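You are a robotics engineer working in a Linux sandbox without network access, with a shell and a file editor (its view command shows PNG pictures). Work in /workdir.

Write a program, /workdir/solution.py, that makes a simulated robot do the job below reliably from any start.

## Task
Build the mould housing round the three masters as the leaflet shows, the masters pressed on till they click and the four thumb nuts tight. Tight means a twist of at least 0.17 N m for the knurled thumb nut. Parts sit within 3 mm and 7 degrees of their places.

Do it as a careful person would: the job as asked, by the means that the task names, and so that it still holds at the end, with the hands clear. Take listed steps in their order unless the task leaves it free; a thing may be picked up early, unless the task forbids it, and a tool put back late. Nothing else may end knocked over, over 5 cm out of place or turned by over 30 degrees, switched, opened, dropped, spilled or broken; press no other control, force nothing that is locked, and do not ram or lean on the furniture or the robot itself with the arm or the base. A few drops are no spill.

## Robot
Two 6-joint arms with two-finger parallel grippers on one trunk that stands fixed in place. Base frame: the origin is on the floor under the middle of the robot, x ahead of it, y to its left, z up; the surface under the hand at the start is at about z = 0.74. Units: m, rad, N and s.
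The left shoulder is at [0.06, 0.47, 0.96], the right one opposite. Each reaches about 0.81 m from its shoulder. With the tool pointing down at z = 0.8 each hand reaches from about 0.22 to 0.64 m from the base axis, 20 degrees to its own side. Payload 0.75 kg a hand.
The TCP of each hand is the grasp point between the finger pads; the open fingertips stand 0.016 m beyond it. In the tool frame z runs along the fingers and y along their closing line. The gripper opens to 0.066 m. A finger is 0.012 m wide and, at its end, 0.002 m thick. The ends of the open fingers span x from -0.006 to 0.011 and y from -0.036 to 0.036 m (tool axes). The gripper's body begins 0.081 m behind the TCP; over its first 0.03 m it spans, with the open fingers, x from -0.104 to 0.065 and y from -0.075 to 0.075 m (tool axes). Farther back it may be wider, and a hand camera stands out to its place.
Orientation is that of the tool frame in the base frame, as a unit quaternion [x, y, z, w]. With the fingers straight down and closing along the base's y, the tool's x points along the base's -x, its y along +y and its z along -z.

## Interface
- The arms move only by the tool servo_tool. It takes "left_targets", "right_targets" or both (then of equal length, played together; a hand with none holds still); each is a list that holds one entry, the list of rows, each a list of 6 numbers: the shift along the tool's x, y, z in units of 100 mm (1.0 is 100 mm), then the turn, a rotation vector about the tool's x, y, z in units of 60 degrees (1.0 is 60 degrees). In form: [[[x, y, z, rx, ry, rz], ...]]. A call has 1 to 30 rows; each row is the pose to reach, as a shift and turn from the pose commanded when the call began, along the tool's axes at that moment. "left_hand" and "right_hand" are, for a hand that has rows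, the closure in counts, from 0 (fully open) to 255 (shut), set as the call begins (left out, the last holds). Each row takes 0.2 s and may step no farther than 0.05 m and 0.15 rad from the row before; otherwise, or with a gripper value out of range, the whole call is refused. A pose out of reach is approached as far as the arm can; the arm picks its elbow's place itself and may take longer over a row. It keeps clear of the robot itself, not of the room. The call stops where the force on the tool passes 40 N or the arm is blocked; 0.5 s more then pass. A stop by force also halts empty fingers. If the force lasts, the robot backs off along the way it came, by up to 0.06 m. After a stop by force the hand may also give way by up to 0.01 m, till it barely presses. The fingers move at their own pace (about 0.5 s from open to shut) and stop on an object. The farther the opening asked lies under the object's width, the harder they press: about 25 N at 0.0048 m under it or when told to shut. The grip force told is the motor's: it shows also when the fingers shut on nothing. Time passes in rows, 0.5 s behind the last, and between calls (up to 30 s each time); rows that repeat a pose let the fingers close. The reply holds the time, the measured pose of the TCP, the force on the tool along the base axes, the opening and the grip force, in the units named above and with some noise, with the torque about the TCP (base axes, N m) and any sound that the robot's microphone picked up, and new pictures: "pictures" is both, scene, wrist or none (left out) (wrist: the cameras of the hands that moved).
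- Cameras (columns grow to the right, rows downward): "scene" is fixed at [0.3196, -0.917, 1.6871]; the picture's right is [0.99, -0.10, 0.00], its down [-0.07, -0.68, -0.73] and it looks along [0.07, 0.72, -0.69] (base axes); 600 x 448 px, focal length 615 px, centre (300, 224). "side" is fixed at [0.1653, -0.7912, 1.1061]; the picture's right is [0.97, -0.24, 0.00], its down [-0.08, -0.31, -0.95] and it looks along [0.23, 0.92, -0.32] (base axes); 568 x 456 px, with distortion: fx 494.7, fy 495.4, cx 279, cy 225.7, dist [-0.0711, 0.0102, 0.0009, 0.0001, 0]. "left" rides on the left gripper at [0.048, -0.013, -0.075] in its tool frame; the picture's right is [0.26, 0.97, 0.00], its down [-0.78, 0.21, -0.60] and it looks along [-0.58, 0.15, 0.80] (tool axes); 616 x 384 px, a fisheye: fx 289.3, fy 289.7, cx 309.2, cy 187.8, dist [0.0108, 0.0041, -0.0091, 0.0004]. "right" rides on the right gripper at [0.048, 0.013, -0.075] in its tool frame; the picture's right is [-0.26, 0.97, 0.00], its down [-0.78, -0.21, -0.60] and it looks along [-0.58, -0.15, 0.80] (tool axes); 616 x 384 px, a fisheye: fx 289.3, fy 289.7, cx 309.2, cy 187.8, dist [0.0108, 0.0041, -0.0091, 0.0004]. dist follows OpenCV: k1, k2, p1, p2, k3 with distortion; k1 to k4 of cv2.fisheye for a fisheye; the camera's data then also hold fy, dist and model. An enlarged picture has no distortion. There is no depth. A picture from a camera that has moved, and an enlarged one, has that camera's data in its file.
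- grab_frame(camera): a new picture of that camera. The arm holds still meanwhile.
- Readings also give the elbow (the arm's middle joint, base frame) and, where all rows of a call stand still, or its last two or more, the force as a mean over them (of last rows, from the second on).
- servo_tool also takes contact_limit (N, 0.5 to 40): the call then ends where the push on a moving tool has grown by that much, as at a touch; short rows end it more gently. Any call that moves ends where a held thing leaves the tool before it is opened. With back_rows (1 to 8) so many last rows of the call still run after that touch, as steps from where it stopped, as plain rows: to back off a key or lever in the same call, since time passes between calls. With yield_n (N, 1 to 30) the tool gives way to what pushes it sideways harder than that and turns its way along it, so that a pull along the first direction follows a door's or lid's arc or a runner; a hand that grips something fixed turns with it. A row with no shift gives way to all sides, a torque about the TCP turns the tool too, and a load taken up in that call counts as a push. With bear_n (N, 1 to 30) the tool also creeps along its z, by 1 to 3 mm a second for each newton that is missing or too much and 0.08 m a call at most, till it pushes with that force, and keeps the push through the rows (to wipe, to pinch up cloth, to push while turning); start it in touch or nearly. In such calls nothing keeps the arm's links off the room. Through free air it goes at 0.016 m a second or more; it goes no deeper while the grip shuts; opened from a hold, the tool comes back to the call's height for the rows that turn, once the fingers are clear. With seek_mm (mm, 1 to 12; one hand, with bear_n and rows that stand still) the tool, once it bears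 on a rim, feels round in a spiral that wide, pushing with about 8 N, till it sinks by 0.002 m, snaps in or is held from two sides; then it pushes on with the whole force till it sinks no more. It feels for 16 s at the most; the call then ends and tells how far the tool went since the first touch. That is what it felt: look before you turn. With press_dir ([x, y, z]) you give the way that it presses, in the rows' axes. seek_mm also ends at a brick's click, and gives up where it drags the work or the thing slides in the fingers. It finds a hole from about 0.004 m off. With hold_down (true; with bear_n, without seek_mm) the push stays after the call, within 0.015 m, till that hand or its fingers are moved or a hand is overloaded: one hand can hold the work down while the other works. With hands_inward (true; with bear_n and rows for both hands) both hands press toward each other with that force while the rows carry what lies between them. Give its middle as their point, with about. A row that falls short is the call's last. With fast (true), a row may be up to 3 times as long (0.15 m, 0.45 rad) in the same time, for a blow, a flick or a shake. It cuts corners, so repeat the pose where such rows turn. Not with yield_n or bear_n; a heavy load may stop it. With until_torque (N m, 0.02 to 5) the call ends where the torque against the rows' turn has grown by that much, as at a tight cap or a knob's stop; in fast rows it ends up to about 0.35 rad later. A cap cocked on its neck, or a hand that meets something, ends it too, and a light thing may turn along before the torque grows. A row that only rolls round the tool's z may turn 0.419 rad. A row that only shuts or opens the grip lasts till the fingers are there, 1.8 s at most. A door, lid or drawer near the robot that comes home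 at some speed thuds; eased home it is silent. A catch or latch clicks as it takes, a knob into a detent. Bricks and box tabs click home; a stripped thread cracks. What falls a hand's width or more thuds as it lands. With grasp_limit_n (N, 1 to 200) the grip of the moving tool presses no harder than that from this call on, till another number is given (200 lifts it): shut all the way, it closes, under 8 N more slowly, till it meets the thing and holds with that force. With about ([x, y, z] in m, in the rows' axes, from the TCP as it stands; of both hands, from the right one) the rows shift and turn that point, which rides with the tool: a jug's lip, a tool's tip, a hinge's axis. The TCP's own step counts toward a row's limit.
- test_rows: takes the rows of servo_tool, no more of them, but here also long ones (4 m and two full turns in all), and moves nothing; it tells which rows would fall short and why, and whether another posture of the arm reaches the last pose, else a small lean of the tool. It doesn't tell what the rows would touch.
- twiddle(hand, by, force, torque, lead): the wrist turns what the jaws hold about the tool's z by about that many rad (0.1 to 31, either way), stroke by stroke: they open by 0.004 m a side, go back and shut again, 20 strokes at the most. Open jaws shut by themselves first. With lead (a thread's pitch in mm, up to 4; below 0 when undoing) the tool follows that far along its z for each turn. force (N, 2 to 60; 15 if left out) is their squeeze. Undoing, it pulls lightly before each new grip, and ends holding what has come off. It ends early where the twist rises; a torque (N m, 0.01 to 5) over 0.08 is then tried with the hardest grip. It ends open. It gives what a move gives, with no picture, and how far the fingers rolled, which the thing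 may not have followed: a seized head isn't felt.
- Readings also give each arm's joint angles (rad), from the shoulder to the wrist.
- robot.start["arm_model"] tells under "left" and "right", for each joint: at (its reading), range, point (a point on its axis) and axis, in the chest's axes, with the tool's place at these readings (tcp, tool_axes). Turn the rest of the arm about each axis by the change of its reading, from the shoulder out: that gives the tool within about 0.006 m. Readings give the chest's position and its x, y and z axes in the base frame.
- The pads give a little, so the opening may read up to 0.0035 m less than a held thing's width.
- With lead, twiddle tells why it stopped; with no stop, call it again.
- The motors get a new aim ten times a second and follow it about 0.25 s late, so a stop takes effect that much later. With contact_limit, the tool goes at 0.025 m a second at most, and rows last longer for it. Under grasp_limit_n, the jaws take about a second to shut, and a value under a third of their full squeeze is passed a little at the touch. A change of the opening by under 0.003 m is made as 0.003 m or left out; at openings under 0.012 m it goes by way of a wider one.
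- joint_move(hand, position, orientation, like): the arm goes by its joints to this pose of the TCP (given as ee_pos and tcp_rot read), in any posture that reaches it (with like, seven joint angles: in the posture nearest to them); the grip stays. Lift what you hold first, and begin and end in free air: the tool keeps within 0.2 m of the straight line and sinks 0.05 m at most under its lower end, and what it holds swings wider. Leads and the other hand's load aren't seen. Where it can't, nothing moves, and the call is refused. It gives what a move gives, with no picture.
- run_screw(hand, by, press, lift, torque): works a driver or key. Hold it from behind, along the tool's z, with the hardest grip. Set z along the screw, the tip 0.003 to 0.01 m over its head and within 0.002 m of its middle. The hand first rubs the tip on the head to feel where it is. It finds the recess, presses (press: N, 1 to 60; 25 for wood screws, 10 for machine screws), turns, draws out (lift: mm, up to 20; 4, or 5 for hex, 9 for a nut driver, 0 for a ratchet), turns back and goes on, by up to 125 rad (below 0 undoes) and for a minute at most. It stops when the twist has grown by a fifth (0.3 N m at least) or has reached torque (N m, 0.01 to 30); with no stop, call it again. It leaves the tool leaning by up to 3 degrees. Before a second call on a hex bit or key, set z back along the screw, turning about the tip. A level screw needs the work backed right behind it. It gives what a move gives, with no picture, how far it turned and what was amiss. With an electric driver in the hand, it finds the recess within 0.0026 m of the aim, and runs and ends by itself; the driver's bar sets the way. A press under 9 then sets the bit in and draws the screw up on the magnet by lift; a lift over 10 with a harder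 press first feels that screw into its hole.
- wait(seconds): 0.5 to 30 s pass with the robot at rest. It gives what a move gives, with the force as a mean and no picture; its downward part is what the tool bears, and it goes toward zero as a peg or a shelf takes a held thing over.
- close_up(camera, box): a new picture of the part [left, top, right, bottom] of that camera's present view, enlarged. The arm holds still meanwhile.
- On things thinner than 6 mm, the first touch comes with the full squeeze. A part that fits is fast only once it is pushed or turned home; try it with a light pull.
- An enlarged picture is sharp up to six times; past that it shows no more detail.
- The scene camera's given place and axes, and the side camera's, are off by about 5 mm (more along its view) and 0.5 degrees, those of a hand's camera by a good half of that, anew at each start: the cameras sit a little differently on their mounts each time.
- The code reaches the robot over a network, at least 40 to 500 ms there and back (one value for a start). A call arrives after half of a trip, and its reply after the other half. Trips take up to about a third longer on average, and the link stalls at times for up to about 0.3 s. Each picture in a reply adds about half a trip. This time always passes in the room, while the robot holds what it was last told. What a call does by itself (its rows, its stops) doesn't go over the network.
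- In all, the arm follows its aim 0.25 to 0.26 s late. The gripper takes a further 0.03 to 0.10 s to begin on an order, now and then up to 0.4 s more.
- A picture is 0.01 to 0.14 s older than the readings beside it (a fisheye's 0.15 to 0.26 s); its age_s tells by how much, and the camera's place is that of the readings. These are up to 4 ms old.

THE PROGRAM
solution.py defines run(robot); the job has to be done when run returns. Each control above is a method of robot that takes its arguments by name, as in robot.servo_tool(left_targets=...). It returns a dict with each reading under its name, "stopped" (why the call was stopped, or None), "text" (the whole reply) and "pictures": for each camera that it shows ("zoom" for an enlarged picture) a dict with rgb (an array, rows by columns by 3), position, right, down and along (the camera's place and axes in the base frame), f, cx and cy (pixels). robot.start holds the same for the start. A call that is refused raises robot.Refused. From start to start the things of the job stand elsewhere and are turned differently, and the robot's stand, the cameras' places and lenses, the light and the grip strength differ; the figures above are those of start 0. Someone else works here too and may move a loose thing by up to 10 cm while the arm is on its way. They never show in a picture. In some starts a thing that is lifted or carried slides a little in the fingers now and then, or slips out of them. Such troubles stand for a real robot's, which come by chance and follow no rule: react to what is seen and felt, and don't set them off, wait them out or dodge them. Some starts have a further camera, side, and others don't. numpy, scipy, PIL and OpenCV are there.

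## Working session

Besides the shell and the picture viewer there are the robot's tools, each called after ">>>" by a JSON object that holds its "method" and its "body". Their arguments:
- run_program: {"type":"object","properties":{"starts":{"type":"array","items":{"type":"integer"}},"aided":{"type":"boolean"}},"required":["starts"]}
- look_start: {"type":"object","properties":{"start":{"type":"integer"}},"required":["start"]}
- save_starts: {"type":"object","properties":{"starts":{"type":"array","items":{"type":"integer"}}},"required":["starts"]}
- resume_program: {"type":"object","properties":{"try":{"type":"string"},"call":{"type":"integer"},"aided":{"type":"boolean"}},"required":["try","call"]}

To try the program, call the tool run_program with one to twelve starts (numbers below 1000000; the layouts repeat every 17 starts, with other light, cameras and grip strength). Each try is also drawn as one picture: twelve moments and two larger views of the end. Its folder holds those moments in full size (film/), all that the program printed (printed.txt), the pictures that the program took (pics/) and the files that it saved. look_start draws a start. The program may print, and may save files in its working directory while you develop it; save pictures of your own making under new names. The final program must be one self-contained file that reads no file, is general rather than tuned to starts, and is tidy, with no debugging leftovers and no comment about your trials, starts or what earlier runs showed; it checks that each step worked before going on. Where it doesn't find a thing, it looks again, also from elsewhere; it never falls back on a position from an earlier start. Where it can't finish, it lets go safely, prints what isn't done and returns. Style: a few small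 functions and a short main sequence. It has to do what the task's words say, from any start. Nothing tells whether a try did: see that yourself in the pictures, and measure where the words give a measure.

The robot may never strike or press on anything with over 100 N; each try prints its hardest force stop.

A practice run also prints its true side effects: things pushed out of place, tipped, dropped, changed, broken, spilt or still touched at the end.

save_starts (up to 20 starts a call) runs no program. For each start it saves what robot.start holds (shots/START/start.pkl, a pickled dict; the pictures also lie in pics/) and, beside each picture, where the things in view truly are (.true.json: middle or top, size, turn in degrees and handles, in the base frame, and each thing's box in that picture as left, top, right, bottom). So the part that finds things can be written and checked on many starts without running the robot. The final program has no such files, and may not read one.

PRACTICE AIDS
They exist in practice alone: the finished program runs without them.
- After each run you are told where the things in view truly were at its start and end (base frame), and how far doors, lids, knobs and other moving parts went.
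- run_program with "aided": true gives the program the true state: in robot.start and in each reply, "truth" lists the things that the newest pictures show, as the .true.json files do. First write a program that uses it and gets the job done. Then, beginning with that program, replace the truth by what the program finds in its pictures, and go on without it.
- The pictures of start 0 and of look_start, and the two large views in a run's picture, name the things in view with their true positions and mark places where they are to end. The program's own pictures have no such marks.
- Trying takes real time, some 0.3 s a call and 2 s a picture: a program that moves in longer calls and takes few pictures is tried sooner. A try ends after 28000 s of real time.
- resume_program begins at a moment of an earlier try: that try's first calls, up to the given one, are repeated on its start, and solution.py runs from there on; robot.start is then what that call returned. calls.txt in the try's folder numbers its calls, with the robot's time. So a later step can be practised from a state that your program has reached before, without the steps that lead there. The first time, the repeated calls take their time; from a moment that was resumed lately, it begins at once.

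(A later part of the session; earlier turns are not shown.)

```bash
cd /workdir; cat src/i_find.py exp/lib.py dev/sv.py dev/o.py
```

```text
# ---------------------------------------------------------------- finding the parts

HUES = {"orange": (27, 11, 0.55), "red": (-2, 15, 0.45), "purple": (271, 25, 0.3), "blue": (205, 20, 0.2), "brass": (52, 16, 0.1)}
GRAIN, GOOD_MATCH, FAIR_MATCH, SURE_MATCH = 2 * MM, 0.3, 0.45, 0.53


def likeness(view, grid, grounds):
    """For each tone, where a grid looks like a part of it; grey parts are what differs from the ground round them."""
    bright = (view.rgb.min(2) > 0.8 * view.rgb.max(2)) & (view.rgb[..., 1] > 0.7 * np.percentile(view.rgb[..., 1], 98))
    white = np.median(view.rgb[bright], 0) if bright.sum() > 500 else np.full(3, 200)
    rgb = np.float32((view.sample(view.pixels(grid), cv2.GaussianBlur(view.rgb, (0, 0), 0.7)) + 1) / white)
    hue, saturation, value = cv2.split(cv2.cvtColor(rgb, cv2.COLOR_RGB2HSV))
    maps = {tone: (abs(wrap(hue - middle, 360)) < width) & (saturation > least) for tone, (middle, width, least) in HUES.items()}
    odd, level = np.zeros_like(hue), np.log(rgb)
    for ground in filter(np.any, grounds):
        plain = np.float32(ground & (np.linalg.norm(level - np.median(level[ground], 0), axis=2) < 0.5))[..., None]
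        mean = cv2.blur(level * plain, (51, 51)) / (cv2.blur(plain, (51, 51))[..., None] + 1e-4)
        odd += ground * np.clip(np.linalg.norm(level - mean, axis=2) / 0.4, 0, 1)
    maps["any"] = odd * ((saturation < 0.3) | (abs(hue - 140) < 30)) * ~maps["brass"]
    maps["black"] = (saturation < 0.25) & (value < 0.45)
    maps["brass"] = maps["brass"] + 0.2 * odd
    return {tone: np.float16(image) for tone, image in maps.items()}


def best_views(views, point, count=4):
    """The nearest views in which the fingers leave a point free."""
    points = point + block((-12, 12), (-12, 12), (0,))
    merit = [view.clear(points).mean() ** 2 / np.linalg.norm(point - view.T[:3, 3]) for view in views]
    return [views[k] for k in np.argsort(merit)[::-1][:count] if merit[k] > 0]


class Survey:
    """Wide pictures laid over the ground, in which to look for loose parts."""

    def __init__(self, bench):
        self.bench, self.views, self.weights, self.maps = bench, [], [], []
        x, y = np.mgrid[TABLE_EDGE + 4:LEAFLET_EDGE + 15:GRAIN / MM, -500:500:GRAIN / MM]
        self.grid = apply(bench.board, np.dstack([x, y, np.full_like(x, -BOARD_DEPTH)]) * MM)
        outside = np.max([BOARD[0] - x, x - BOARD[1], abs(y) - BOARD[2]], 0)
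        self.grounds = outside < -6, outside > 6

    def add(self, views):
        known = [(thing.kind.shape, thing.T) for thing in self.bench.things] + [(FITTINGS, self.bench.board)]
        for view in views:
            seen, distance = view.shows(self.grid, known), np.linalg.norm(self.grid - view.T[:3, 3], axis=2)
            self.views.append(view)
            self.weights.append(np.float32(seen * sum(self.grounds) * (0.3 / distance) ** 4))
            self.maps.append(likeness(view, self.grid, [seen & ground for ground in self.grounds]))

    def places(self, kind, count):
        """The places that look most like a kind of part, leaving out what known things account for."""
        size, tried = kind.half[:2].max(), np.zeros(self.grid.shape[:2], bool)
        on_plate = (abs(apply(inv(self.bench.plate), self.grid)[..., :2]) < PLATE.corners.max(0)[:2] + 10 * MM).all(2)
        for _ in range(count):
            total = sum(weight * maps[kind.tone] for weight, maps in zip(self.weights, self.maps))
            total, weight = (cv2.GaussianBlur(a, (0, 0), 0.6 * size / GRAIN) for a in (total, sum(self.weights)))
            image = total / (weight + 0.2 + 0.2 * cv2.dilate(weight, np.ones((41, 41)))) * np.where(on_plate, 0.25, 1)
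            place = self.grid[np.unravel_index(np.where(tried, -1, image).argmax(), image.shape)]
            tried |= np.linalg.norm(self.grid - place, axis=2) < max(size, 25 * MM)
            yield place

    def fit(self, kind, T):
        """Refine a pose; one that is nearly level is made so, and counts a little more."""
        views, covers = best_views(self.views, T[:3, 3]), screens(self.bench, T)
        fit = fit_pose(views, kind.shape, T, doubt(3, 8), covers, (7, 4, 3))
        level = settled(self.bench, kind, fit.T)
        rise, tilt = gap(level, fit.T)
        if rise < 7 * MM and tilt * kind.half.max() < 3.7 * MM:
            fit.T = fit_pose(views, kind.shape, level, seen_from(level, doubt((3, 3, 0.05), (0.05, 0.05, 8))), covers, (4, 3)).T
            fit.support += 0.05
        return fit

    def examine(self, kind, place):
        """Try a kind of part in every way that it can lie at a place, and give the best fit."""
        views, relief, covers = best_views(self.views, place), self.bench.relief(), screens(self.bench, pose(place))
        slides = np.mgrid[-8:9, -8:9, 0:1].reshape(3, -1).T * max(2 * MM, kind.half.max() / 20)
        tries = [sorted((slid(views, kind.shape, relief.dropped(kind.shape, pose(place) @ T), slides, 2, covers) for T in lies),
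                        key=lambda option: -option[0])[:2] for lies in kind.lies]
        tries = sorted(itertools.chain(*tries), key=lambda option: -option[0])[:5]
        tries = [slid(views, kind.shape, relief.dropped(kind.shape, T), slides / 2, 1, covers)[1] for _, T in tries]
        return max((self.fit(kind, T) for T in tries), key=lambda fit: fit.support)

    def accept(self, kind, fit, least=SURE_MATCH):
        if fit.support < least or any(gap(thing.T, fit.T)[0] < 12 * MM for thing in self.bench.things):
            return False
        self.bench.things.append(Thing(kind, fit.T))
        for view, weight in zip(self.views, self.weights):
            weight *= view.shows(self.grid, [(kind.shape, fit.T)])
        return True

    def search(self, kind, hints, again):
        """Look for the missing parts of a kind; again gives more pictures of a doubtful place."""
        doubtful = []
        for view in self.views:
            view.slopes.clear()
        for place in itertools.chain(self.places(kind, missing(self.bench, kind) + 5), hints):
            if not missing(self.bench, kind):
                return
            fit = self.examine(kind, place)
            if not self.accept(kind, fit):
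                doubtful.append((fit.support - 0.02 * len(doubtful), fit.T[:3, 3]))
        for _, place in sorted(doubtful, key=lambda option: -option[0]):
            if missing(self.bench, kind):
                self.add(again(place))
                self.accept(kind, self.examine(kind, place), FAIR_MATCH)


def missing(bench, kind):
    return KIT[kind] - sum(thing.kind is kind for thing in bench.things)


def settled(bench, kind, T):
    """The level rest, on the plate, the board or the table, that is nearest to a pose."""
    ups = np.array([(T @ like)[:3, :3] @ rest[2, :3] for rest in kind.rests for like in kind.likes])
    T = about(T[:3, 3], swing(ups[ups[:, 2].argmax()], UP)) @ T
    drops = bench.board[2, 3] - np.array([0, BOARD_DEPTH, TABLE_DEPTH]) * MM - apply(T, kind.shape.corners)[:, 2].min()
    return shift(z=min(drops, key=abs)) @ T


def look_round(bench, point):
    """Wide pictures of a place from several sides."""
    x, y, _ = apply(inv(bench.board), point) / MM
    arm, views = bench.arms[int(point[1] < 0)], []
    park(bench, bench.other(arm))
    with contextlib.suppress(Trouble):
        for dx, dy in (-70, 0), (20, 60), (20, -60):
            views += overview(bench, arm, x + dx, y + dy, 0.22)
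    return views


def take_stock(bench):
    """Find the plate and every part that is not built in yet, first where it is expected and then anywhere."""
    survey, views = Survey(bench), []
    for arm in sorted(bench.arms, key=lambda arm: -gap(arm.tool, rest_pose(arm))[0]):
        for x, y in [(-130, 70), (-130, 290), (-60, 400), (130, 300), (130, 100), (0, 100)]:
            views += overview(bench, arm, x, y * arm.side)
        park(bench, arm)
    if not bench.blind:
        track_plate(bench, best_views(views, bench.plate[:3, 3]), 12 * MM, rot_z(np.arange(-20, 21, 5) * DEG))
    for slot in bench.slots:
        if slot.thing and not slot.done:
            slot.thing.slot, slot.thing = None, None
    expected = [(t.kind, t.T) for t in bench.things if t.slot is None] or [(kind, bench.board @ T) for kind, T in HOMES]
    bench.things, bench.blind = [t for t in bench.things if t.slot is not None], False
    survey.add(views)
    gone = [(kind, T) for kind, T in expected if not survey.accept(kind, survey.fit(kind, T), FAIR_MATCH)]
    for kind in KIT:
        survey.search(kind, [T[:3, 3] for other, T in gone if other is kind], functools.partial(look_round, bench))
    debug_stock(bench, survey)


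import pickle, time, os, traceback
np.set_printoptions(precision=1,suppress=True,linewidth=200)
KINDS={'egg':EGG,'cone':CONE,'crystal':CRYSTAL,'post':POST,'long':LONG_WALL,'short':SHORT_WALL,'frame':FRAME,'nut':NUT}
def v6(T): return to_vector(T)*([1000]*3+[1/DEG]*3)
class Counted:
    def __init__(s,robot,n=0): s.r,s.n,s.start,s.Refused=robot,n,robot.start,robot.Refused; s.t=robot.start['time']; s.truth=None
    def __getattr__(s,k):
        f=getattr(s.r,k)
        def g(**kw):
            s.n+=1; r=f(**kw); s.t=r.get('time',s.t)
            if r.get('stopped'): log('   STOP',k,r['stopped'],[l for l in r['text'].split('\n') if not l.startswith(('left_','right_','chest','time','left joints','right joints'))])
            for l in r['text'].split('\n'):
                if l.startswith('heard'): log('   ',l)
            return r
        return g
BENCH=[None]; _init=Bench.__init__
def init(self,robot): _init(self,robot); BENCH[0]=self
Bench.__init__=init
ROB=[None]; LOG=open('log.txt','w',buffering=1)
def log(*a): print('[%d %.0f]'%(ROB[0].n,ROB[0].t),*a,file=LOG)
def save_state(bench,slots,f):
    pickle.dump(dict(n=bench.robot.n,plate=bench.plate,droop=[a.droop for a in bench.arms],cal=(bench.calibration.x,bench.calibration.eyes,bench.calibration.sightings),arms=[(a.errors,a.eye,a.aim,a.hold,bench.things.index(a.held) if a.held else None) for a in bench.arms],
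      things=[(t.kind.name,t.T,None if t.slot is None else slots.index(t.slot)) for t in bench.things],slots=[(s.T,s.done) for s in slots],pics={k:v for k,v in bench.robot.start['pictures'].items() if k in('left','right')}),open(f,'wb'))
def load_state(robot,f):
    S=pickle.load(open(f,'rb')); robot.start['pictures']=S['pics']; robot.n=S.get('n',0); b=Bench(robot); b.blind=False; slots=b.slots
    b.calibration=Calibration(b.arms,np.eye(4)); b.calibration.x,b.calibration.eyes,b.calibration.sightings=S['cal']
    b.board=b.calibration.plate; b.plate=S.get('plate',b.board)
    for s,(T,d) in zip(slots,S.get('slots',[])): s.T,s.done=T,d
    for a,d in zip(b.arms,S.get('droop',[])): a.droop=d
    for n,T,sl in S['things']:
        t=Thing([k for k in KINDS.values() if k.name==n][0],T); b.things.append(t)
        if sl is not None: t.slot=slots[sl]; slots[sl].thing=t
    for a,(e,eye,aim,hold,k) in zip(b.arms,S['arms']): a.errors,a.eye,a.aim,a.hold=e,eye,aim,hold; a.held=None if k is None else b.things[k]; a.adrift=False
    return b,slots
NS=[0]
def snap(view,items=(),tag=''):
    im=view.rgb[...,::-1].copy()
    for k,(shape,T) in enumerate(items):
        e,at,n=visible_edges(view,shape,T,[x for x in items if x[1] is not T],limit=1500)
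        for p in at: cv2.circle(im,(int(p[0]*16),int(p[1]*16)),10,[(255,0,255),(0,255,255),(255,255,0)][k%3],-1,cv2.LINE_AA,4)
    cv2.putText(im,tag,(5,18),0,.6,(0,0,255),2); NS[0]+=1; cv2.imwrite('s%03d.jpg'%NS[0],im)
def rel(bench,T):
    R=inv(bench.board)@T; return np.r_[R[:3,3]*1000,np.arccos(np.clip(R[2,2],-1,1))/DEG,np.arctan2(*(R[1::-1,2] if abs(R[2,2])<.9 else R[1::-1,0]))/DEG]
def err(arm,T): return np.r_[(arm.tool[:3,3]-T[:3,3])*1000,v6(arm.tool@inv(T))[3:]]
def truth(bench,thing):
    tr=bench.robot.grab_frame(camera='scene').get('truth') or []
    key=[n for n,v in KINDS.items() if v is thing.kind][0]; c=[t for t in tr if key in t['name']]
    if not c: return None
    P=np.round((bench.board[:3,3]-(.47,.04,.763))/.05)*.05+(.47,.04,.763)
    t=min(c,key=lambda t:np.linalg.norm(t['centre']-P-rel(bench,thing.T)[:3]*MM))
    return np.r_[(t['centre']-P)*1000,t['tilt'],t['yaw']]
OBS=[]
def keep(view): return {k:v for k,v in vars(view).items() if k not in('screens','slopes')}
def debug_fit(bench,arm,view,thing,fit):
    tag='%d %s %s'%(NS[0]+1,thing.kind.name,'held' if arm.held is thing else '')
    snap(view,[(thing.kind.shape,fit.T)],tag); log('  ',tag,'fit',rel(bench,fit.T),'sup %.2f'%fit.support,fit.count,'change',v6(inv(thing.T)@fit.T))
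    pickle.dump(dict(kind=thing.kind.name,T=fit.T,T0=thing.T,held=arm.held is thing,view=keep(view),width=arm.width,tool=arm.tool,plate=bench.plate,things=[(t.kind.name,t.T) for t in bench.things if t is not thing],board=bench.board),open('o%03d.pkl'%NS[0],'wb'))
def debug_plate(bench,view,fit,covers,shape):
    sc=view.screens; view.screens=sc+covers; snap(view,[(shape,fit.T)],'%d plate'%(NS[0]+1)); view.screens=sc; log('  ',NS[0],'plate' if shape is PLATE else 'byframe',rel(bench,fit.T),'sup %.2f'%fit.support,fit.count)
def debug_step(ap,tag): (steplog if tag=='regrip' else log)('    %s h %.1f stray %.2f load %.1f w %.1f'%(tag,ap.height*1000,ap.stray*1000,ap.arm.load,ap.arm.width*1000))
STEPS=open('steps.txt','w',buffering=1)
def steplog(s): print('[%d]'%ROB[0].n,s,file=STEPS)
_step=Approach.step
def step(self,rise,gain=.6):
    _step(self,rise,gain); a=self.arm; steplog('%s dz %.1f h %.1f miss %s rot %s load %.1f w %.1f'%(a.name[0],rise*1000,self.height*1000,(apply(a.tool,self.focus)-apply(self.goal,self.focus))[:2]*1000,v6(a.tool@inv(self.goal))[3:],a.load,a.width*1000))
Approach.step=step
def debug_turn(s):
    a=s.arm; r=a.reply; M=np.array(r[a.name+'_moment']); o=s.bench.other(a).name
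    steplog('   turn %.0f at %.0f %s Mv %.2f w %.1f ff %.0f F %s hold %.0f'%(s.slot.turned/DEG,s.at/DEG,err(a,s.pose(s.at)),M[2],a.width*1000,r[a.name+'_finger_force'],np.array(r[a.name+'_force']),r[o+'_force'][2]))
def debug_wrench(s,tw): log('   TIGHT idle %.3f:'%np.median(s.idle),' '.join('%.0f'%(100*t) for t in tw),'turned %.0f'%(s.slot.turned/DEG),s.arm.name,'span %.0f'%(s.span/DEG),'lean %.0f'%(np.arccos(min(-s.first[2,2],1))/DEG))
def debug_stock(bench,survey):
    log('STOCK',len(survey.views),'views; missing',[(k.name,missing(bench,k)) for k in KIT if missing(bench,k)],'cpu %.0f'%time.process_time())
    log('   '+'; '.join('%s %s'%(t.kind.name,rel(bench,t.T).round().astype(int).tolist()) for t in bench.things if t.slot is None))
    pickle.dump(dict(views=[keep(w)|dict(tool=w.screens[0][1]) for w in survey.views],board=bench.board,plate=bench.plate,things=[(t.kind.name,t.T,t.slot is not None) for t in bench.things]),open('survey%d.pkl'%bench.robot.n,'wb'))
def debug_plan(thing,cost,arm,skew,like,number): log(' plan',thing.kind.name,rel(BENCH[0],thing.T).round(),'skew %.0f'%(skew/DEG) if skew else '','cost %.1f'%cost,arm.name,'angle %.0f w %.0f'%(np.arccos(-thing.kind.grasps[number][2,2])/DEG,thing.kind.widths[number]/MM),'cpu %.0f'%time.process_time())
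def debug_move(arm,move,goal): goal=goal[0] if move=='pass' else goal; log('  ',move,arm.name,'lean %.0f'%(np.arccos(np.clip(-(goal@inv(arm.hold))[2,2],-1,1))/DEG),v6(goal)[:3])
def debug_trouble(bench):
    log('TROUBLE',' < '.join('%s:%d'%(f.name,f.lineno) for f in traceback.extract_tb(sys.exc_info()[2])[::-1]),sys.exc_info()[1]); TROUBLES.append(1)
    if len(TROUBLES)>MAXTROUBLE: raise SystemError('enough')
import sys
TROUBLES=[]; MAXTROUBLE=8; RESUME=None; LAST=99
def run(robot):
    robot=ROB[0]=Counted(robot)
    try:
        if RESUME: bench,slots=load_state(robot,'/workdir/runs/'+RESUME.replace('#',os.getcwd().split('start')[-1].split('_')[0].split('/')[0]))
        else:
            bench=Bench(robot); slots=bench.slots; persist(bench,get_ready,tries=3); C=bench.calibration; log('plate',v6(bench.plate),'res %.2f'%np.std(C.misses(C.x)[31:]))
        for k,slot in enumerate(slots):
            if k>LAST: break
            if slot.done: continue
            save_state(bench,slots,'state%d.pkl'%k); log('=== slot',k,slot.kind.name)
            persist(bench,fill,slot)
        save_state(bench,slots,'state%d.pkl'%(k+(k<=LAST)))
        persist(bench,free_hands,tries=2); log('DONE'); print('DONE')
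    except (Trouble,SystemError) as e: log('GAVE UP',e); print('GAVE UP at',k)
    print('calls',robot.n,'time %.0f'%robot.t,'cpu %.0f'%time.process_time())
import sys; sys.path.insert(0,'/workdir/dev')
from common import *
import glob,os
g=load_src(*sorted(os.path.relpath(f,'/workdir') for f in glob.glob('/workdir/src/[a-p]*.py')))
globals().update({k:v for k,v in g.items() if not k.startswith('__')})
STARTS=[0,1,2,3,4,6,7,8,9,10,15,16]
def mkview(d):
    v=View.__new__(View); v.__dict__.update(d); v.slopes={}; v.screens=[(finger_shape(round(d.get('width',.066)/2/MM)),d['tool'])]; return v
def load(s):
    D=pickle.load(open('/workdir/runs/024_start%d/survey.pkl'%s,'rb')); return [mkview(d) for d in D['views']],D['board'],D['truth'],D
KN={'egg':EGG,'cone':CONE,'crystal':CRYSTAL,'post':POST,'long':LONG_WALL,'short':SHORT_WALL,'frame':FRAME,'nut':NUT}
def truths(T,B):
    fr=[t for t in T if 'frame' in t['name']][0]['centre']; P=np.array([fr[0]-.04,fr[1]-.23,.763]); out=[]
    for t in T:
        k=[v for n,v in KN.items() if n in t['name']]
        if not k: continue
        p=np.array(t['centre'])-P
        if not any(o[0] is k[0] and np.linalg.norm(o[1]-p)<.005 for o in out): out.append((k[0],p,t['yaw'],t['tilt']))
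    return out
exec(open('/workdir/dev/sv.py').read())
def obs(run,n):
    o=pickle.load(open('/workdir/runs/%s/o%03d.pkl'%(run,n),'rb')); o['v']=mkview(dict(o['view'],tool=o['tool'],width=o['width'])); o['k']=[k for k in KIT if k.name==o['kind']][0]; return o
```

```bash
cd /workdir; cat src/h_plan.py src/e_calib.py; sed -n '/=== slot 11/,$p' runs/030_start34/log.txt
```

```text
# ---------------------------------------------------------------- choosing grasps and regrasps

REGRASP, SPARE, SKEWS = 4.0, 6 * MM, np.array([0, -12, 12]) * DEG


class Slot:
    """Where a part has to go, in the plate's axes; it begins to engage at entry above that."""

    def __init__(self, kind, x, y, z, entry, yaw=0):
        self.kind, self.T, self.entry = kind, shift(x * MM, y * MM, z * MM) @ rot_z(yaw * DEG), entry * MM
        self.thing, self.done, self.turned = None, False, 0


def sits(bench, thing, slot):
    """Whether a part is in a slot, to judge by its last sighting; a nut may be anywhere along its thread."""
    offset = apply(inv(bench.plate), thing.T[:3, 3]) - slot.T[:3, 3]
    offset[2] -= np.clip(offset[2], -5 * MM, 0) * (thing.kind is NUT)
    return np.linalg.norm(offset) < 4 * MM and gap(thing.T @ thing.kind.likes, bench.plate @ slot.T)[1].min() < 10 * DEG


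def strain(arm, relief, poses, widths, rise=30 * MM):
    """How awkward tool poses are for an arm; infinite where it cannot reach them or would touch something."""
    costs = np.full(poses.shape[:-2], np.inf)
    halves = np.broadcast_to(np.round((widths / 2 + SPARE) / MM).astype(int), costs.shape)
    for half in np.unique(halves):
        fit = (halves == half) & (abs(poses[..., 2, 1]) < 0.55) & (poses[..., 2, 2] < -0.3)
        if fit.any():
            slack = np.minimum(arm.slack(poses[fit]), arm.slack(shift(z=rise) @ poses[fit]))
            fit[fit] = slack > 0.03
            room = relief.room(poses[fit], hand_points(int(half)))
            steep = np.maximum(poses[fit][:, 2, 2] + 0.7, 0) + poses[fit][:, 2, 1] ** 2
            stretch = 0.25 / (arm.joints(poses[fit])[:, 2] - 0.2) ** 2
            costs[fit] = 0.05 / slack[slack > 0.03] + stretch + np.array([np.inf, 3, 0.7, 0])[room] + 8 * steep
            for T in arm.unlucky:
                costs[fit] += 1.5 * (np.dot((12, 3), gap(T, poses[fit])) < 1.5)
    return costs


def standing(thing):
    return abs(thing.T[2, 2]) > 0.7


def skewed(thing, poses, angle):
    """Tool poses turned so that the part turns to suit as the fingers shut: a wall tips in its rack, others swivel."""
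    if thing.kind in WALLS and standing(thing):
        return about(thing.T[:3, 3] - 17 * MM * UP, turn(np.multiply.outer(angle / 2, thing.T[:3, 1]))) @ poses
    return about(apply(poses, PINCH), rot_z(angle)) @ poses


def pick_costs(bench, relief, thing):
    """The cost of taking a part as it lies, by arm, skew, like of the part and grasp."""
    kind = thing.kind
    poses = skewed(thing, (thing.T @ kind.likes)[:, None] @ kind.grasps, SKEWS[:, None, None])
    costs = np.array([strain(arm, relief, poses, kind.widths) for arm in bench.arms])
    return costs + 2 * (1 + poses[..., 2, 2]) + kind.risks + 10 * abs(SKEWS)[:, None, None]


def free_spots(bench, relief, shun=None, count=9):
    """Level places, well apart and far from everything, where a part may be put down."""
    x, y = np.mgrid[-165:100:10, -305:306:10].reshape(2, -1) * MM
    grid = np.ix_(*(low + np.arange(n) * MM for low, n in zip(relief.LOW, relief.SIZE)))
    free = cv2.distanceTransform(np.uint8(relief.heights < ground_height(*grid) + 2 * MM), cv2.DIST_L2, 3)
    places = np.c_[x, y, ground_height(x, y)]
    clearance = free[relief.cells(places)] * MM
    merit = np.where(clearance > 35 * MM, np.minimum(clearance, 0.06) - 0.08 * abs(y) - 0.2 * abs(x + 0.145), -np.inf)
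    if shun is not None:
        merit[np.linalg.norm(apply(bench.board, places) - shun[:3, 3], axis=1) < 0.11] = -np.inf
    spots = []
    while len(spots) < count and merit.max() > -np.inf:
        spots.append(places[merit.argmax()])
        merit[np.linalg.norm(places - spots[-1], axis=1) < 55 * MM] = -np.inf
    return bench.board @ pose(spots)


def stances(kind):
    """Ways to let a part go on the ground: its pose, the rest that it comes to, and how far it topples into that."""
    options = []
    for number, (tilt, spin) in enumerate(kind.stances):
        for topple in (0, kind.topple / 2, kind.topple) if tilt == 0 else (0,):
            for twist in {spin, kind.stances[-1][1]} if tilt == 0 else (spin,):
                for side in (1, -1) if tilt + topple else (1,):
                    T = kind.grounded(rot_y(side * (tilt + topple) * DEG) @ rot_z(twist * DEG))
                    for yaw in range(0, 360, 15):
                        rest = (yaw + 90 - 90 * side) % (360 // kind.flips) if tilt % 180 else (yaw + twist) % (360 // kind.spins)
                        options.append((rot_z(yaw * DEG) @ T, 24 * number + rest // 15, topple))
    return map(np.array, zip(*options))


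@functools.cache
def hands_apart(kind):
    """For each grasp of one hand and each of the other (on each like of the part), whether both fit on it at once."""
    second = (kind.likes[:, None] @ kind.grasps).reshape(-1, 4, 4)
    points = np.r_[PALM.skin(20 * MM), finger_shape(8).skin(9 * MM)]
    apart = np.zeros((len(kind.grasps), len(second)), bool)
    for k, first in enumerate(kind.grasps):
        solids = PALM.solids + finger_shape(round((kind.widths[k] / 2 + SPARE) / MM)).solids
        wide = np.flatnonzero(second[:, :3, 2] @ first[:3, 2] < 0.2)
        moved = apply(inv(first) @ second[wide], points)
        apart[k, wide] = np.all([solid.distance(moved).min(1) > 12 * MM for solid in solids], 0)
    return apart.reshape(len(kind.grasps), len(kind.likes), -1)


class Plan:
    """The cheapest way to get a part into its slot, by way of the board or the other hand where need be."""

    def __init__(self, bench, thing, slot, detour=False):
        self.bench, self.thing, self.slot, self.kind, self.detour = bench, thing, slot, thing.kind, detour
        self.relief = bench.relief(thing)
        self.seats = bench.plate @ slot.T @ self.kind.likes
        self.onward = np.array([self.seating(arm, self.kind.grasps, self.kind.widths).min(0) for arm in bench.arms])
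        self.direct, self.stops = self.onward.copy(), None
        self.facings = [(0, 0, 0)] if standing(thing) else [(0, 0, 0), (0, 40, 0), (0, 40, 40), (0, 40, -40), (0, 0, 40), (0, 0, -40)]

    def seating(self, arm, grasps, widths):
        lean = np.arccos(np.clip(-grasps[:, 2, 2], -1, 1))
        off_centre = np.hypot(*apply(grasps, PINCH)[:, :2].T)
        costs = strain(arm, self.relief, self.seats[:, None] @ grasps, widths - 3 * MM, self.slot.entry + 12 * MM)
        return costs + 4 * lean ** 2 + 20 * off_centre

    def add_stops(self):
        """Work out what it costs to go on from each place and rest on the board."""
        kind, spots = self.kind, free_spots(self.bench, self.relief, self.thing.T if self.detour else None)
        poses, rests, topples = stances(kind)
        self.stops = (spots[:, None] @ poses).reshape(-1, 4, 4)
        rests = (72 * np.arange(len(spots))[:, None] + rests).ravel()
        topples = np.tile(topples, len(spots))
        costs = np.array([strain(arm, self.relief, self.stops[:, None] @ kind.grasps, kind.widths) for arm in self.bench.arms])
        for _ in range(3):
            worth = np.full(rests.max() + 1, np.inf)
            np.minimum.at(worth, rests[topples == 0], (costs + kind.risks + self.onward[:, None]).min((0, 2))[topples == 0])
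            self.worth = worth[rests] + REGRASP + topples / 20
            by_stop = (costs + self.worth[:, None]).min(1)
            self.onward = np.minimum(self.direct, by_stop)
        if self.detour:
            self.onward = by_stop

    def meetings(self, giver, grasps):
        """For a wall in these grasps: the cheapest pose in the air to pass it on, and the other hand's grasp."""
        kind, taker = self.kind, self.bench.other(giver)
        rolls = (rot_x(np.arange(24) * 15 * DEG) @ rot_z(np.array([0, np.pi]))[:, None]).reshape(-1, 4, 4)
        air = (pose((0.34, 0, 0.93)) @ turn(np.array(self.facings) * DEG)[:, None] @ rolls).reshape(-1, 4, 4)
        second = (kind.likes[:, None] @ kind.grasps).reshape(-1, 4, 4)
        costs = []
        for arm, held in ((giver, grasps), (taker, second)):
            poses = air[:, None] @ held
            slack = np.minimum(arm.slack(poses), arm.slack(poses @ shift(z=-50 * MM)))
            clear = apply(poses.reshape(-1, 4, 4), PALM.corners)[..., 2].min(1).reshape(slack.shape) > STAND_TOP + 15 * MM
            costs.append(np.where((slack > 0.1) & clear & (poses[..., 2, 2] < 0.05), 0.2 / np.maximum(slack, 0.1), np.inf))
        nearest = np.add(*gap(grasps[:, None], kind.grasps) * np.array([30, 1])[:, None, None]).argmin(1)
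        onward = np.tile(self.onward[self.bench.arms.index(taker)], len(kind.likes))
        taking = np.where(hands_apart(kind).reshape(len(kind.grasps), -1)[nearest], onward, np.inf)
        options = []
        for giving, onward in zip(costs[0].T, taking):
            total = giving[:, None] + costs[1] + onward
            where, which = np.unravel_index(total.argmin(), total.shape)
            options.append((total.min() + REGRASP, air[where], *divmod(which, len(kind.grasps))))
        return options

    def first_grasp(self):
        """Cost and arm, then skew, like of the part and number of the grasp with which to pick it up."""
        kind, costs = self.kind, pick_costs(self.bench, self.relief, self.thing)
        if self.detour or (costs + self.onward[:, None, None]).min() > REGRASP + 2:
            if kind.topple:
                self.add_stops()
            for _ in range(2 * (kind in WALLS)):
                passing = [[option[0] for option in self.meetings(arm, kind.grasps)] for arm in self.bench.arms]
                self.onward = np.minimum(self.direct, passing)
        total = costs + self.onward[:, None, None]
        side, skew, like, number = np.unravel_index(total.argmin(), total.shape)
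        return total.min(), self.bench.arms[side], SKEWS[skew], like, number

    def next_move(self, arm):
        """What to do with the part as it truly sits in the hand: the kind of move and its goal."""
        grasp, width = inv(arm.hold)[None], np.array([arm.width + 1.5 * MM])
        costs = self.seating(arm, grasp, width)[:, 0] + (np.inf if self.detour else 0)
        options = [(costs.min(), "seat", self.slot.T @ self.kind.likes[costs.argmin()])]
        if costs.min() > REGRASP and self.kind.topple:
            if self.stops is None:
                self.add_stops()
            costs = strain(arm, self.relief, self.stops @ grasp, width) + self.worth
            options.append((costs.min(), "rest", self.stops[costs.argmin()]))
        elif costs.min() > REGRASP and self.kind in WALLS:
            cost, *meeting = self.meetings(arm, grasp)[0]
            options.append((cost, "pass", meeting))
        cost, move, goal = min(options, key=lambda option: option[0])
        if cost == np.inf:
            raise Trouble("no way to go on with the " + self.kind.name)
        return move, goal


def leaflet():
    """All slots in the order of the leaflet's steps."""
    top = 48 - POCKET_DEPTH
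    return ([Slot(kind, 0, y, kind.half[2] / MM + 0.5, PEG_TOP - 0.5) for kind, y in ((EGG, 40), (CRYSTAL, 0), (CONE, -40))]
            + [Slot(POST, x, y, top - 24, STUD_TOP + POCKET_DEPTH) for x, y in STUDS[::-1]]
            + [Slot(LONG_WALL, x, 0, 22, top) for x in (45, -45)]
            + [Slot(SHORT_WALL, 0, y, 22, top, 90) for y in (75, -75)]
            + [Slot(FRAME, 0, 0, top + 3, STUD_TOP - top)]
            + [Slot(NUT, x, y, STUD_TOP + 4.8, 1.7) for x, y in STUDS[::-1]])


# ---------------------------------------------------------------- calibration on the base plate

PLATE_HEIGHT = 0.763
BENCH_LOW, BENCH_HIGH = np.array([0.2, -0.45]), np.array([0.8, 0.6])


def spot_plate(view, grain=3 * MM):
    """A first guess at the plate: a white oblong with a red stripe, on green."""
    x, y = np.ix_(*(np.arange(low, high, grain) for low, high in zip(BENCH_LOW, BENCH_HIGH)))
    grid = np.stack(np.broadcast_arrays(x, y, PLATE_HEIGHT), -1)
    colours, seen = view.sample(view.pixels(grid)), view.shows(grid)
    r, g, b = np.moveaxis(colours, -1, 0)
    green = g - (r + b) / 2 > 0.08 * (g + 40)
    red = tone_level(colours, "red") > 40
    white = (colours.min(2) > 0.6 * np.percentile(g[seen], 90)) & ~green
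    maps = [np.float32(seen * (mask - 0.4)) for mask in (white, green, red)]
    offsets = np.mgrid[-45:46, -45:46].transpose(1, 2, 0) * grain / MM
    best = (-np.inf, None)
    for yaw in np.arange(0, 360, 6) * DEG:
        x, y = np.moveaxis(offsets @ rot_z(yaw)[:2, :2], -1, 0)
        outside = np.maximum(abs(x) - 67.5, abs(y) - 97.5)
        patches = [(outside < -3) & (outside > -22), (outside > 3) & (outside < 22), (abs(x + 62) < 5) & (abs(y) < 55)]
        score = sum(weight * cv2.filter2D(image, -1, np.float32(patch / patch.sum()))
                    for weight, image, patch in zip((1, 1, 0.7), maps, patches))
        if score.max() > best[0]:
            at = BENCH_LOW + np.array(np.unravel_index(score.argmax(), score.shape)) * grain
            best = score.max(), shift(*at, PLATE_HEIGHT) @ rot_z(yaw)
    return best[1]


def sight_plate(view, guess):
    """Fit the plate in a picture from a camera whose place is still some degrees off."""
    sight = guess[:3, 3] - view.T[:3, 3]
    guesses = [pose(sight * farther) @ about(guess[:3, 3], turn(unit(sight) * roll * DEG)) @ guess
               for farther in (0, -0.05, 0.05) for roll in range(-8, 9, 2)]
    start = nudged(view, PLATE, guesses, int(0.14 * view.focal[0]))
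    return fit_pose([view], PLATE, start, doubt(20, 8), reaches=(24, 14, 7, 4))


def fit_fingers(arm, views):
    """Find the camera's true place on the hand from how the fingers look."""
    for view in views:
        view.T, view.screens = arm.eye, []
    starts = [shift(z=z * MM) for z in (0, -4, 4, -8, 8)]
    fits = [fit_pose(views, arm.fingers, nudged(views[0], arm.fingers, [T], 40), doubt(4, 0.002), reaches=(14, 7, 4, 4))
            for T in starts]
    best = max(fits, key=lambda fit: fit.support)
    if best.support < 0.4:
        raise Trouble("the fingers are not seen")
    return inv(best.T) @ arm.eye


class Calibration:
    """The errors of both arms and the plate's pose, from sightings of the plate."""

    SPREAD = np.r_[np.full(6, 0.03), np.full(3, 1.5 * MM), 0.15 * MM, 0.15 * MM, 0.4 * MM, np.full(3, 0.004)]

    def __init__(self, arms, plate):
        self.arms, self.eyes = arms, [arm.eye for arm in arms]
        self.sightings = [[] for _ in arms]
        self.x = np.r_[plate[:3, 3], np.arctan2(plate[1, 0], plate[0, 0]), np.zeros(15 * len(arms))]

    @property
    def plate(self):
        return pose(self.x[:3]) @ rot_z(self.x[3])

    @staticmethod
    def eye(first, errors):
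        return about(FINGERTIP, from_vector(errors[9:])) @ first

    def add(self, arm, view, fit):
        seen = inv(view.T) @ fit.T
        spread = np.linalg.inv(fit.information + np.linalg.inv(doubt(20, 8))) + doubt(0.25, 0.07)
        self.sightings[self.arms.index(arm)].append((view.read, seen, np.linalg.cholesky(np.linalg.inv(spread)).T))

    def misses(self, x):
        plate, own = pose(x[:3]) @ rot_z(x[3]), x[4:].reshape(-1, 15)
        parts = [(own / self.SPREAD).ravel(), [(x[2] - PLATE_HEIGHT) / 0.005]]
        for arm, eye, errors, sightings in zip(self.arms, self.eyes, own, self.sightings):
            if sightings:
                read, seen, weight = map(np.array, zip(*sightings))
                camera = corrected(arm.shoulder, read, errors[:9]) @ self.eye(eye, errors)
                parts.append((weight @ to_vector(inv(plate) @ camera @ seen)[..., None]).ravel())
        return np.concatenate(parts)

    def solve(self, rounds=4):
        for softness in np.geomspace(30, 2.5, rounds):
            miss = self.misses(self.x)
            rates = np.array([self.misses(self.x + 1e-6 * step) - miss for step in np.eye(len(self.x))]).T / 1e-6
            weight = 1 / np.hypot(1, miss / softness)
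            self.x = self.x - np.linalg.solve(rates.T @ (rates * weight[:, None]), rates.T @ (miss * weight))
        for arm, eye, errors in zip(self.arms, self.eyes, self.x[4:].reshape(-1, 15)):
            arm.errors, arm.eye = errors[:9], self.eye(eye, errors)
[882 932] === slot 11 frame
[882 932]  plan frame [ 39. 231.   3.   0.   0.]  cost 1.7 left angle 0 w 24 cpu 45
[886 943]    75 frame  fit [ 39.  230.    2.4   0.4  -0. ] sup 0.67 336 change [-0.2 -0.6 -0.6  0.2  0.4 -0.1]
[898 953]    76 frame held fit [ 37.2 231.7  36.4   0.1 179.9] sup 0.65 309 change [-0.4 -0.3  0.7  0.3  1.   0.2]
[898 953]    seat left lean 1 [ 0.  0. 48.]
[900 956]    77 frame held fit [  -5.7   -7.    80.5    0.3 -179.4] sup 0.78 309 change [ 0.1  0.   0.  -0.1 -0.1 -0. ]
[901 956]    78 plate [-2.1 -3.2  0.   0.   1.1] sup 0.97 41
[914 968]     gate h 11.7 stray 0.61 load -0.5 w 23.2
[926 977]     end h 0.8 stray 0.73 load 1.9 w 23.2
[933 982]    79 frame  fit [  -1.7   -3.6   48.8    0.1 -179.2] sup 0.78 337 change [-0.4  0.4  0.8  0.1 -0.1 -0.3]
[933 982] === slot 12 nut
[933 982]  plan nut [-106. -378.  -17.    0. -136.]  cost 1.4 right angle 15 w 25 cpu 46
[936 990]    80 nut  fit [-106.3 -378.3  -15.3    0.6 -135.6] sup 0.63 71 change [ 0.1  0.2  1.2 -0.6  0.2  0. ]
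[946 999]    81 nut held fit [-107.  -377.6   17.4    0.8   29. ] sup 0.61 58 change [-0.1 -0.2 -1.4  0.  -0.  -0. ]
[946 999]    seat right lean 15 [ 45.  -75.   62.1]
[949 1006]    82 nut held fit [  28.1  -77.    85.7    1.1 -163.9] sup 0.69 59 change [-0.1  0.1  1.3  0.2 -1.   0. ]
[950 1006]    83 byframe [  -2.2   -3.4   48.8    0.1 -179.2] sup 0.92 72
[950 1006]    84 plate [-2.5 -3.1  0.   0.   1.1] sup 0.90 110
[963 1016]     gate h 1.4 stray 0.60 load 2.9 w 22.0
[968 1020]     end h 1.3 stray 0.60 load 3.6 w 22.0
[973 1024]    85 byframe [  -1.5   -3.7   48.8    0.1 -179. ] sup 0.84 70
[973 1024]    86 plate [-1.9 -3.   0.   0.   1.1] sup 0.97 64
[974 1024]    87 nut  fit [  44.7  -77.1   62.2    0.1 -163.9] sup 0.51 71 change [-0.1  0.1  0.1  0.  -0.1  0. ]
[980 1040]     hold h 4.7 stray 1.42 load 22.5 w 0.0
[981 1040]    88 byframe [  -2.2   -3.3   48.8    0.1 -178.8] sup 0.61 76
[981 1040]    89 plate [-2.7 -2.9  0.   0.   1.4] sup 0.86 31
[982 1040]    90 nut  fit [  44.4  -76.7   61.7    0.4 -163.6] sup 0.69 88 change [-0.1 -0.1 -0.5  0.  -0.3 -0. ]
[988 1046]    91 nut  fit [  45.3  -77.1   63.1    0.3 -163.6] sup 0.70 88 change [-0.8  0.7  1.4 -0.   0.2 -0. ]
[998 1068]    92 nut  fit [  45.3  -77.7   62.3    0.1 -163.6] sup 0.74 88 change [ 0.2  0.6  0.1  0.   0.2 -0. ]
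[1005 1089]    93 nut  fit [  45.4  -77.3   61.4    0.1 -163.6] sup 0.75 88 change [-0.2 -0.3 -0.1  0.1  0.1  0. ]
[1012 1109]    94 nut  fit [  45.   -77.5   60.8    0.2 -163.6] sup 0.74 88 change [ 0.4  0.1  0.3  0.   0.1 -0. ]
[1019 1130]    95 nut  fit [  45.1  -77.6   59.6    0.3 -163.6] sup 0.74 88 change [-0.1  0.1 -0.3  0.1  0.  -0. ]
[1028 1152]    96 nut  fit [  45.   -77.8   59.2    0.4 -163.6] sup 0.72 88 change [ 0.2  0.2  0.4  0.   0.1 -0. ]
[1042 1171]    TIGHT idle 0.120: 0 -1 -3 -6 -8 9 12 17 12 15 6 -3 1 34 24 33 turned 2164 right span 128 lean 25
[1045 1174]    97 nut  fit [  44.7  -76.7   57.4    0.1 -163.6] sup 0.69 88 change [-0.  -1.2 -1.3 -0.3 -0.3  0. ]
[1047 1177] === slot 13 nut
[1047 1177]  plan nut [ -90. -137.   -5.    0.  163.]  cost 2.1 left angle 30 w 25 cpu 49
[1051 1189]    98 nut  fit [ -90.3 -136.7   -3.9    0.1  162.9] sup 0.74 88 change [ 0.5 -0.1  1.6  0.1  0.  -0.1]
[1064 1200]    99 nut held fit [ -91.8 -133.9   25.9    0.5  -62.4] sup 0.77 64 change [ 1.1  0.2 -0.8  0.4 -0.7  0. ]
[1064 1200]    seat left lean 30 [45.  75.  62.1]
[1066 1203]    100 nut held fit [ 38.9  79.2  81.    1.3 -73.3] sup 0.79 63 change [-0.4 -0.1  0.1 -0.5  0.6 -0. ]
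[1067 1203]    101 byframe [  -1.4   -0.7   48.8    0.1 -179.2] sup 0.69 111
[1067 1203]    102 plate [-2.  -1.5  0.   0.   1. ] sup 0.71 90
[1075 1210]     gate h 1.8 stray 0.40 load 1.7 w 23.8
[1081 1215]     end h 0.2 stray 0.20 load 2.5 w 23.8
[1087 1219]    103 byframe [  -1.5   -0.7   48.8    0.1 -179.1] sup 0.75 105
[1087 1219]    104 plate [-2.  -0.5 -0.   0.   1.1] sup 0.68 15
[1088 1219]    105 nut  fit [ 41.6  74.5  62.3   0.  -74.5] sup 0.71 88 change [ 0.9 -0.1  0.2 -0.   0.1 -0.7]
[1093 1232]     hold h 5.1 stray 4.50 load 26.2 w 0.0
[1094 1232]    106 byframe [  -1.     0.    48.8    0.  -179.1] sup 0.74 72
[1094 1232]    107 plate [-2.  -0.4 -0.   0.   1. ] sup 0.89 30
[1095 1232]    108 nut  fit [ 42.1  75.2  62.2   0.  -74.6] sup 0.63 87 change [-0.6  0.5 -0.2 -0.1  0.1  0. ]
[1101 1238]    109 nut  fit [ 41.3  74.9  61.9   0.  -74.6] sup 0.66 87 change [ 0.1 -0.8 -0.2 -0.1 -0.   0. ]
[1106 1249]    110 nut  fit [ 40.9  74.5  60.8   0.  -74.6] sup 0.66 87 change [ 0.2 -0.5 -0.4 -0.1 -0.1 -0. ]
[1111 1261]    111 nut  fit [ 41.2  74.5  60.7   0.  -74.6] sup 0.63 87 change [ 0.1  0.3  0.6 -0.1 -0.  -0. ]
[1118 1273]    112 nut  fit [ 41.2  74.3  60.7   0.  -74.6] sup 0.68 87 change [ 0.2 -0.   0.8  0.   0.  -0. ]
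[1123 1284]    113 nut  fit [ 41.1  74.6  59.5   0.  -74.6] sup 0.66 87 change [-0.2 -0.  -0.4 -0.  -0.  -0. ]
[1128 1296]    114 nut  fit [ 41.4  74.1  59.1   0.  -74.6] sup 0.67 86 change [ 0.5  0.1  0.3  0.  -0.   0. ]
[1136 1309]    115 nut  fit [ 40.5  75.1  56.5   0.  -74.6] sup 0.65 87 change [-1.2 -0.6 -1.9 -0.1 -0.1 -0. ]
[1150 1326]    TIGHT idle 0.110: -2 1 0 0 -1 -3 1 4 17 10 10 12 18 18 22 18 28 turned 2293 left span 167 lean 0
[1153 1329]    116 nut  fit [ 41.9  74.7  57.6   0.  -74.6] sup 0.66 87 change [ 0.8  1.2  1.4  0.  -0.  -0. ]
[1155 1332] === slot 14 nut
[1155 1332]  plan nut [  17. -336.   -5.    0.    3.]  cost 0.8 right angle 0 w 25 cpu 51
[1160 1347]    117 nut  fit [  17.2 -335.9   -4.2    0.3    2.9] sup 0.57 86 change [ 0.3  0.   1.3  0.3  0.2 -0.5]
[1173 1358]    118 nut held fit [  15.2 -335.9   29.     0.2  152.6] sup 0.60 69 change [ 0.5 -0.  -0.5  0.   0.8  0. ]
[1173 1358]    seat right lean 1 [-45.  -75.   62.1]
[1175 1361]    119 nut held fit [ -58.3  -74.6   84.     1.4 -163.7] sup 0.63 68 change [ 0.3 -0.  -0.2  0.  -1.3 -0. ]
[1176 1361]    120 byframe [  -0.4   -1.2   48.8    0.  -179.1] sup 0.78 85
[1176 1361]    121 plate [-1.6 -1.9 -0.   0.   0.9] sup 0.77 94
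[1189 1372]     gate h 1.1 stray 1.25 load 8.3 w 22.0
[1194 1376]     end h 1.0 stray 0.73 load 5.7 w 22.0
[1200 1381]    122 byframe [   0.9   -1.9   48.8    0.  -179. ] sup 0.83 56
[1200 1381]    123 plate [ 0.4 -1.5 -0.2  0.   1.2] sup 0.00 0
[1201 1381]    124 nut  fit [ -45.   -77.4   62.2    0.  -164.4] sup 0.48 87 change [ 1.5  1.4 -0.   0.   0.   0. ]
[1207 1396]     hold h 4.9 stray 5.92 load 29.0 w 0.0
[1208 1396]    125 byframe [   0.1   -4.4   48.9    0.  -178.5] sup 0.48 80
[1208 1396]    126 plate [ 4.6 -1.9 -0.8  0.   1.4] sup 0.68 76
[1209 1396]    127 nut  fit [ -45.2  -78.3   62.7    0.  -167.2] sup 0.19 87 change [-4.7  8.1 -0.2  0.   0.   0. ]
[1209 1396] TROUBLE look:1854 < arrive:1858 < screw_down:1928 < fill:2046 < persist:2085 the nut is not seen on its stud
[1246 1463]    128 byframe [   9.9  -11.1   49.3    0.  -178.8] sup 0.35 1064
[1246 1463]    129 plate [ 5.3  7.4 -0.8  0.   1.3] sup 0.46 951
[1301 1577] STOCK 33 views; missing [('nut', 1)] cpu 76
[1301 1577]    nut [-29, -125, -5, 0, -1]
[1301 1577]  plan nut [ -29. -125.   -5.    0.   -1.]  cost 1.0 right angle 15 w 25 cpu 77
[1305 1590]    130 nut  fit [ -29.1 -126.1   -4.4    0.4   -1.8] sup 0.71 88 change [-0.3 -0.9  1.   0.2  0.3 -0.5]
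[1321 1603]    131 nut held fit [ -30.9 -124.8   32.2    2.2   28.4] sup 0.79 64 change [-1.5 -0.1 -0.1  0.5 -1.2  0. ]
[1321 1603]    seat right lean 13 [-45.  -75.   62.1]
[1323 1606]    132 nut held fit [-47.7 -41.3  99.1   7.5  50.8] sup 0.85 64 change [ 0.2 -0.1 -0.3  0.1 -0.1  0. ]
[1324 1606]    133 byframe [  -2.3    3.6   52.7    0.  -179.1] sup 0.09 194
[1324 1606]    134 plate [ 3.9 11.1 -0.8  0.   0.9] sup 0.06 413
[1324 1606] TROUBLE track_plate:1604 < look_at_slot:1609 < insert:1731 < carry:2007 < seat:2022 < fill:2039 < persist:2085 the base plate is not where it was
[1334 1617]    135 nut held fit [-155.9 -184.1   15.2    0.9  156. ] sup 0.70 64 change [-0.3  0.   0.1  0.   0.7 -0. ]
[1346 1627]    136 nut  fit [-154.3 -184.4   -4.3    0.4  155.8] sup 0.67 88 change [-0.3  0.   1.2 -0.  -0.4 -0.2]
[1380 1687]    137 byframe [  14.8   18.6   52.7    0.  -178.9] sup 0.16 1144
[1380 1687]    138 plate [18.  22.7 -0.8  0.   4.1] sup 0.18 1271
[1380 1687] TROUBLE track_plate:1604 < take_stock:1464 < persist:2084 the base plate is not where it was
[1410 1738]    139 byframe [  16.4   17.5   52.7    0.  -178.6] sup 0.16 1123
[1410 1738]    140 plate [18.1 22.1 -0.8  0.   4. ] sup 0.18 1268
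[1410 1738] TROUBLE track_plate:1604 < take_stock:1464 < persist:2084 the base plate is not where it was
[1440 1790]    141 byframe [  10.6   17.3   52.7    0.  -179.5] sup 0.18 1113
[1440 1790]    142 plate [17.  22.  -0.8  0.   3.9] sup 0.18 1264
[1440 1790] TROUBLE track_plate:1604 < take_stock:1464 < persist:2084 the base plate is not where it was
[1440 1790] GAVE UP too many mishaps
```

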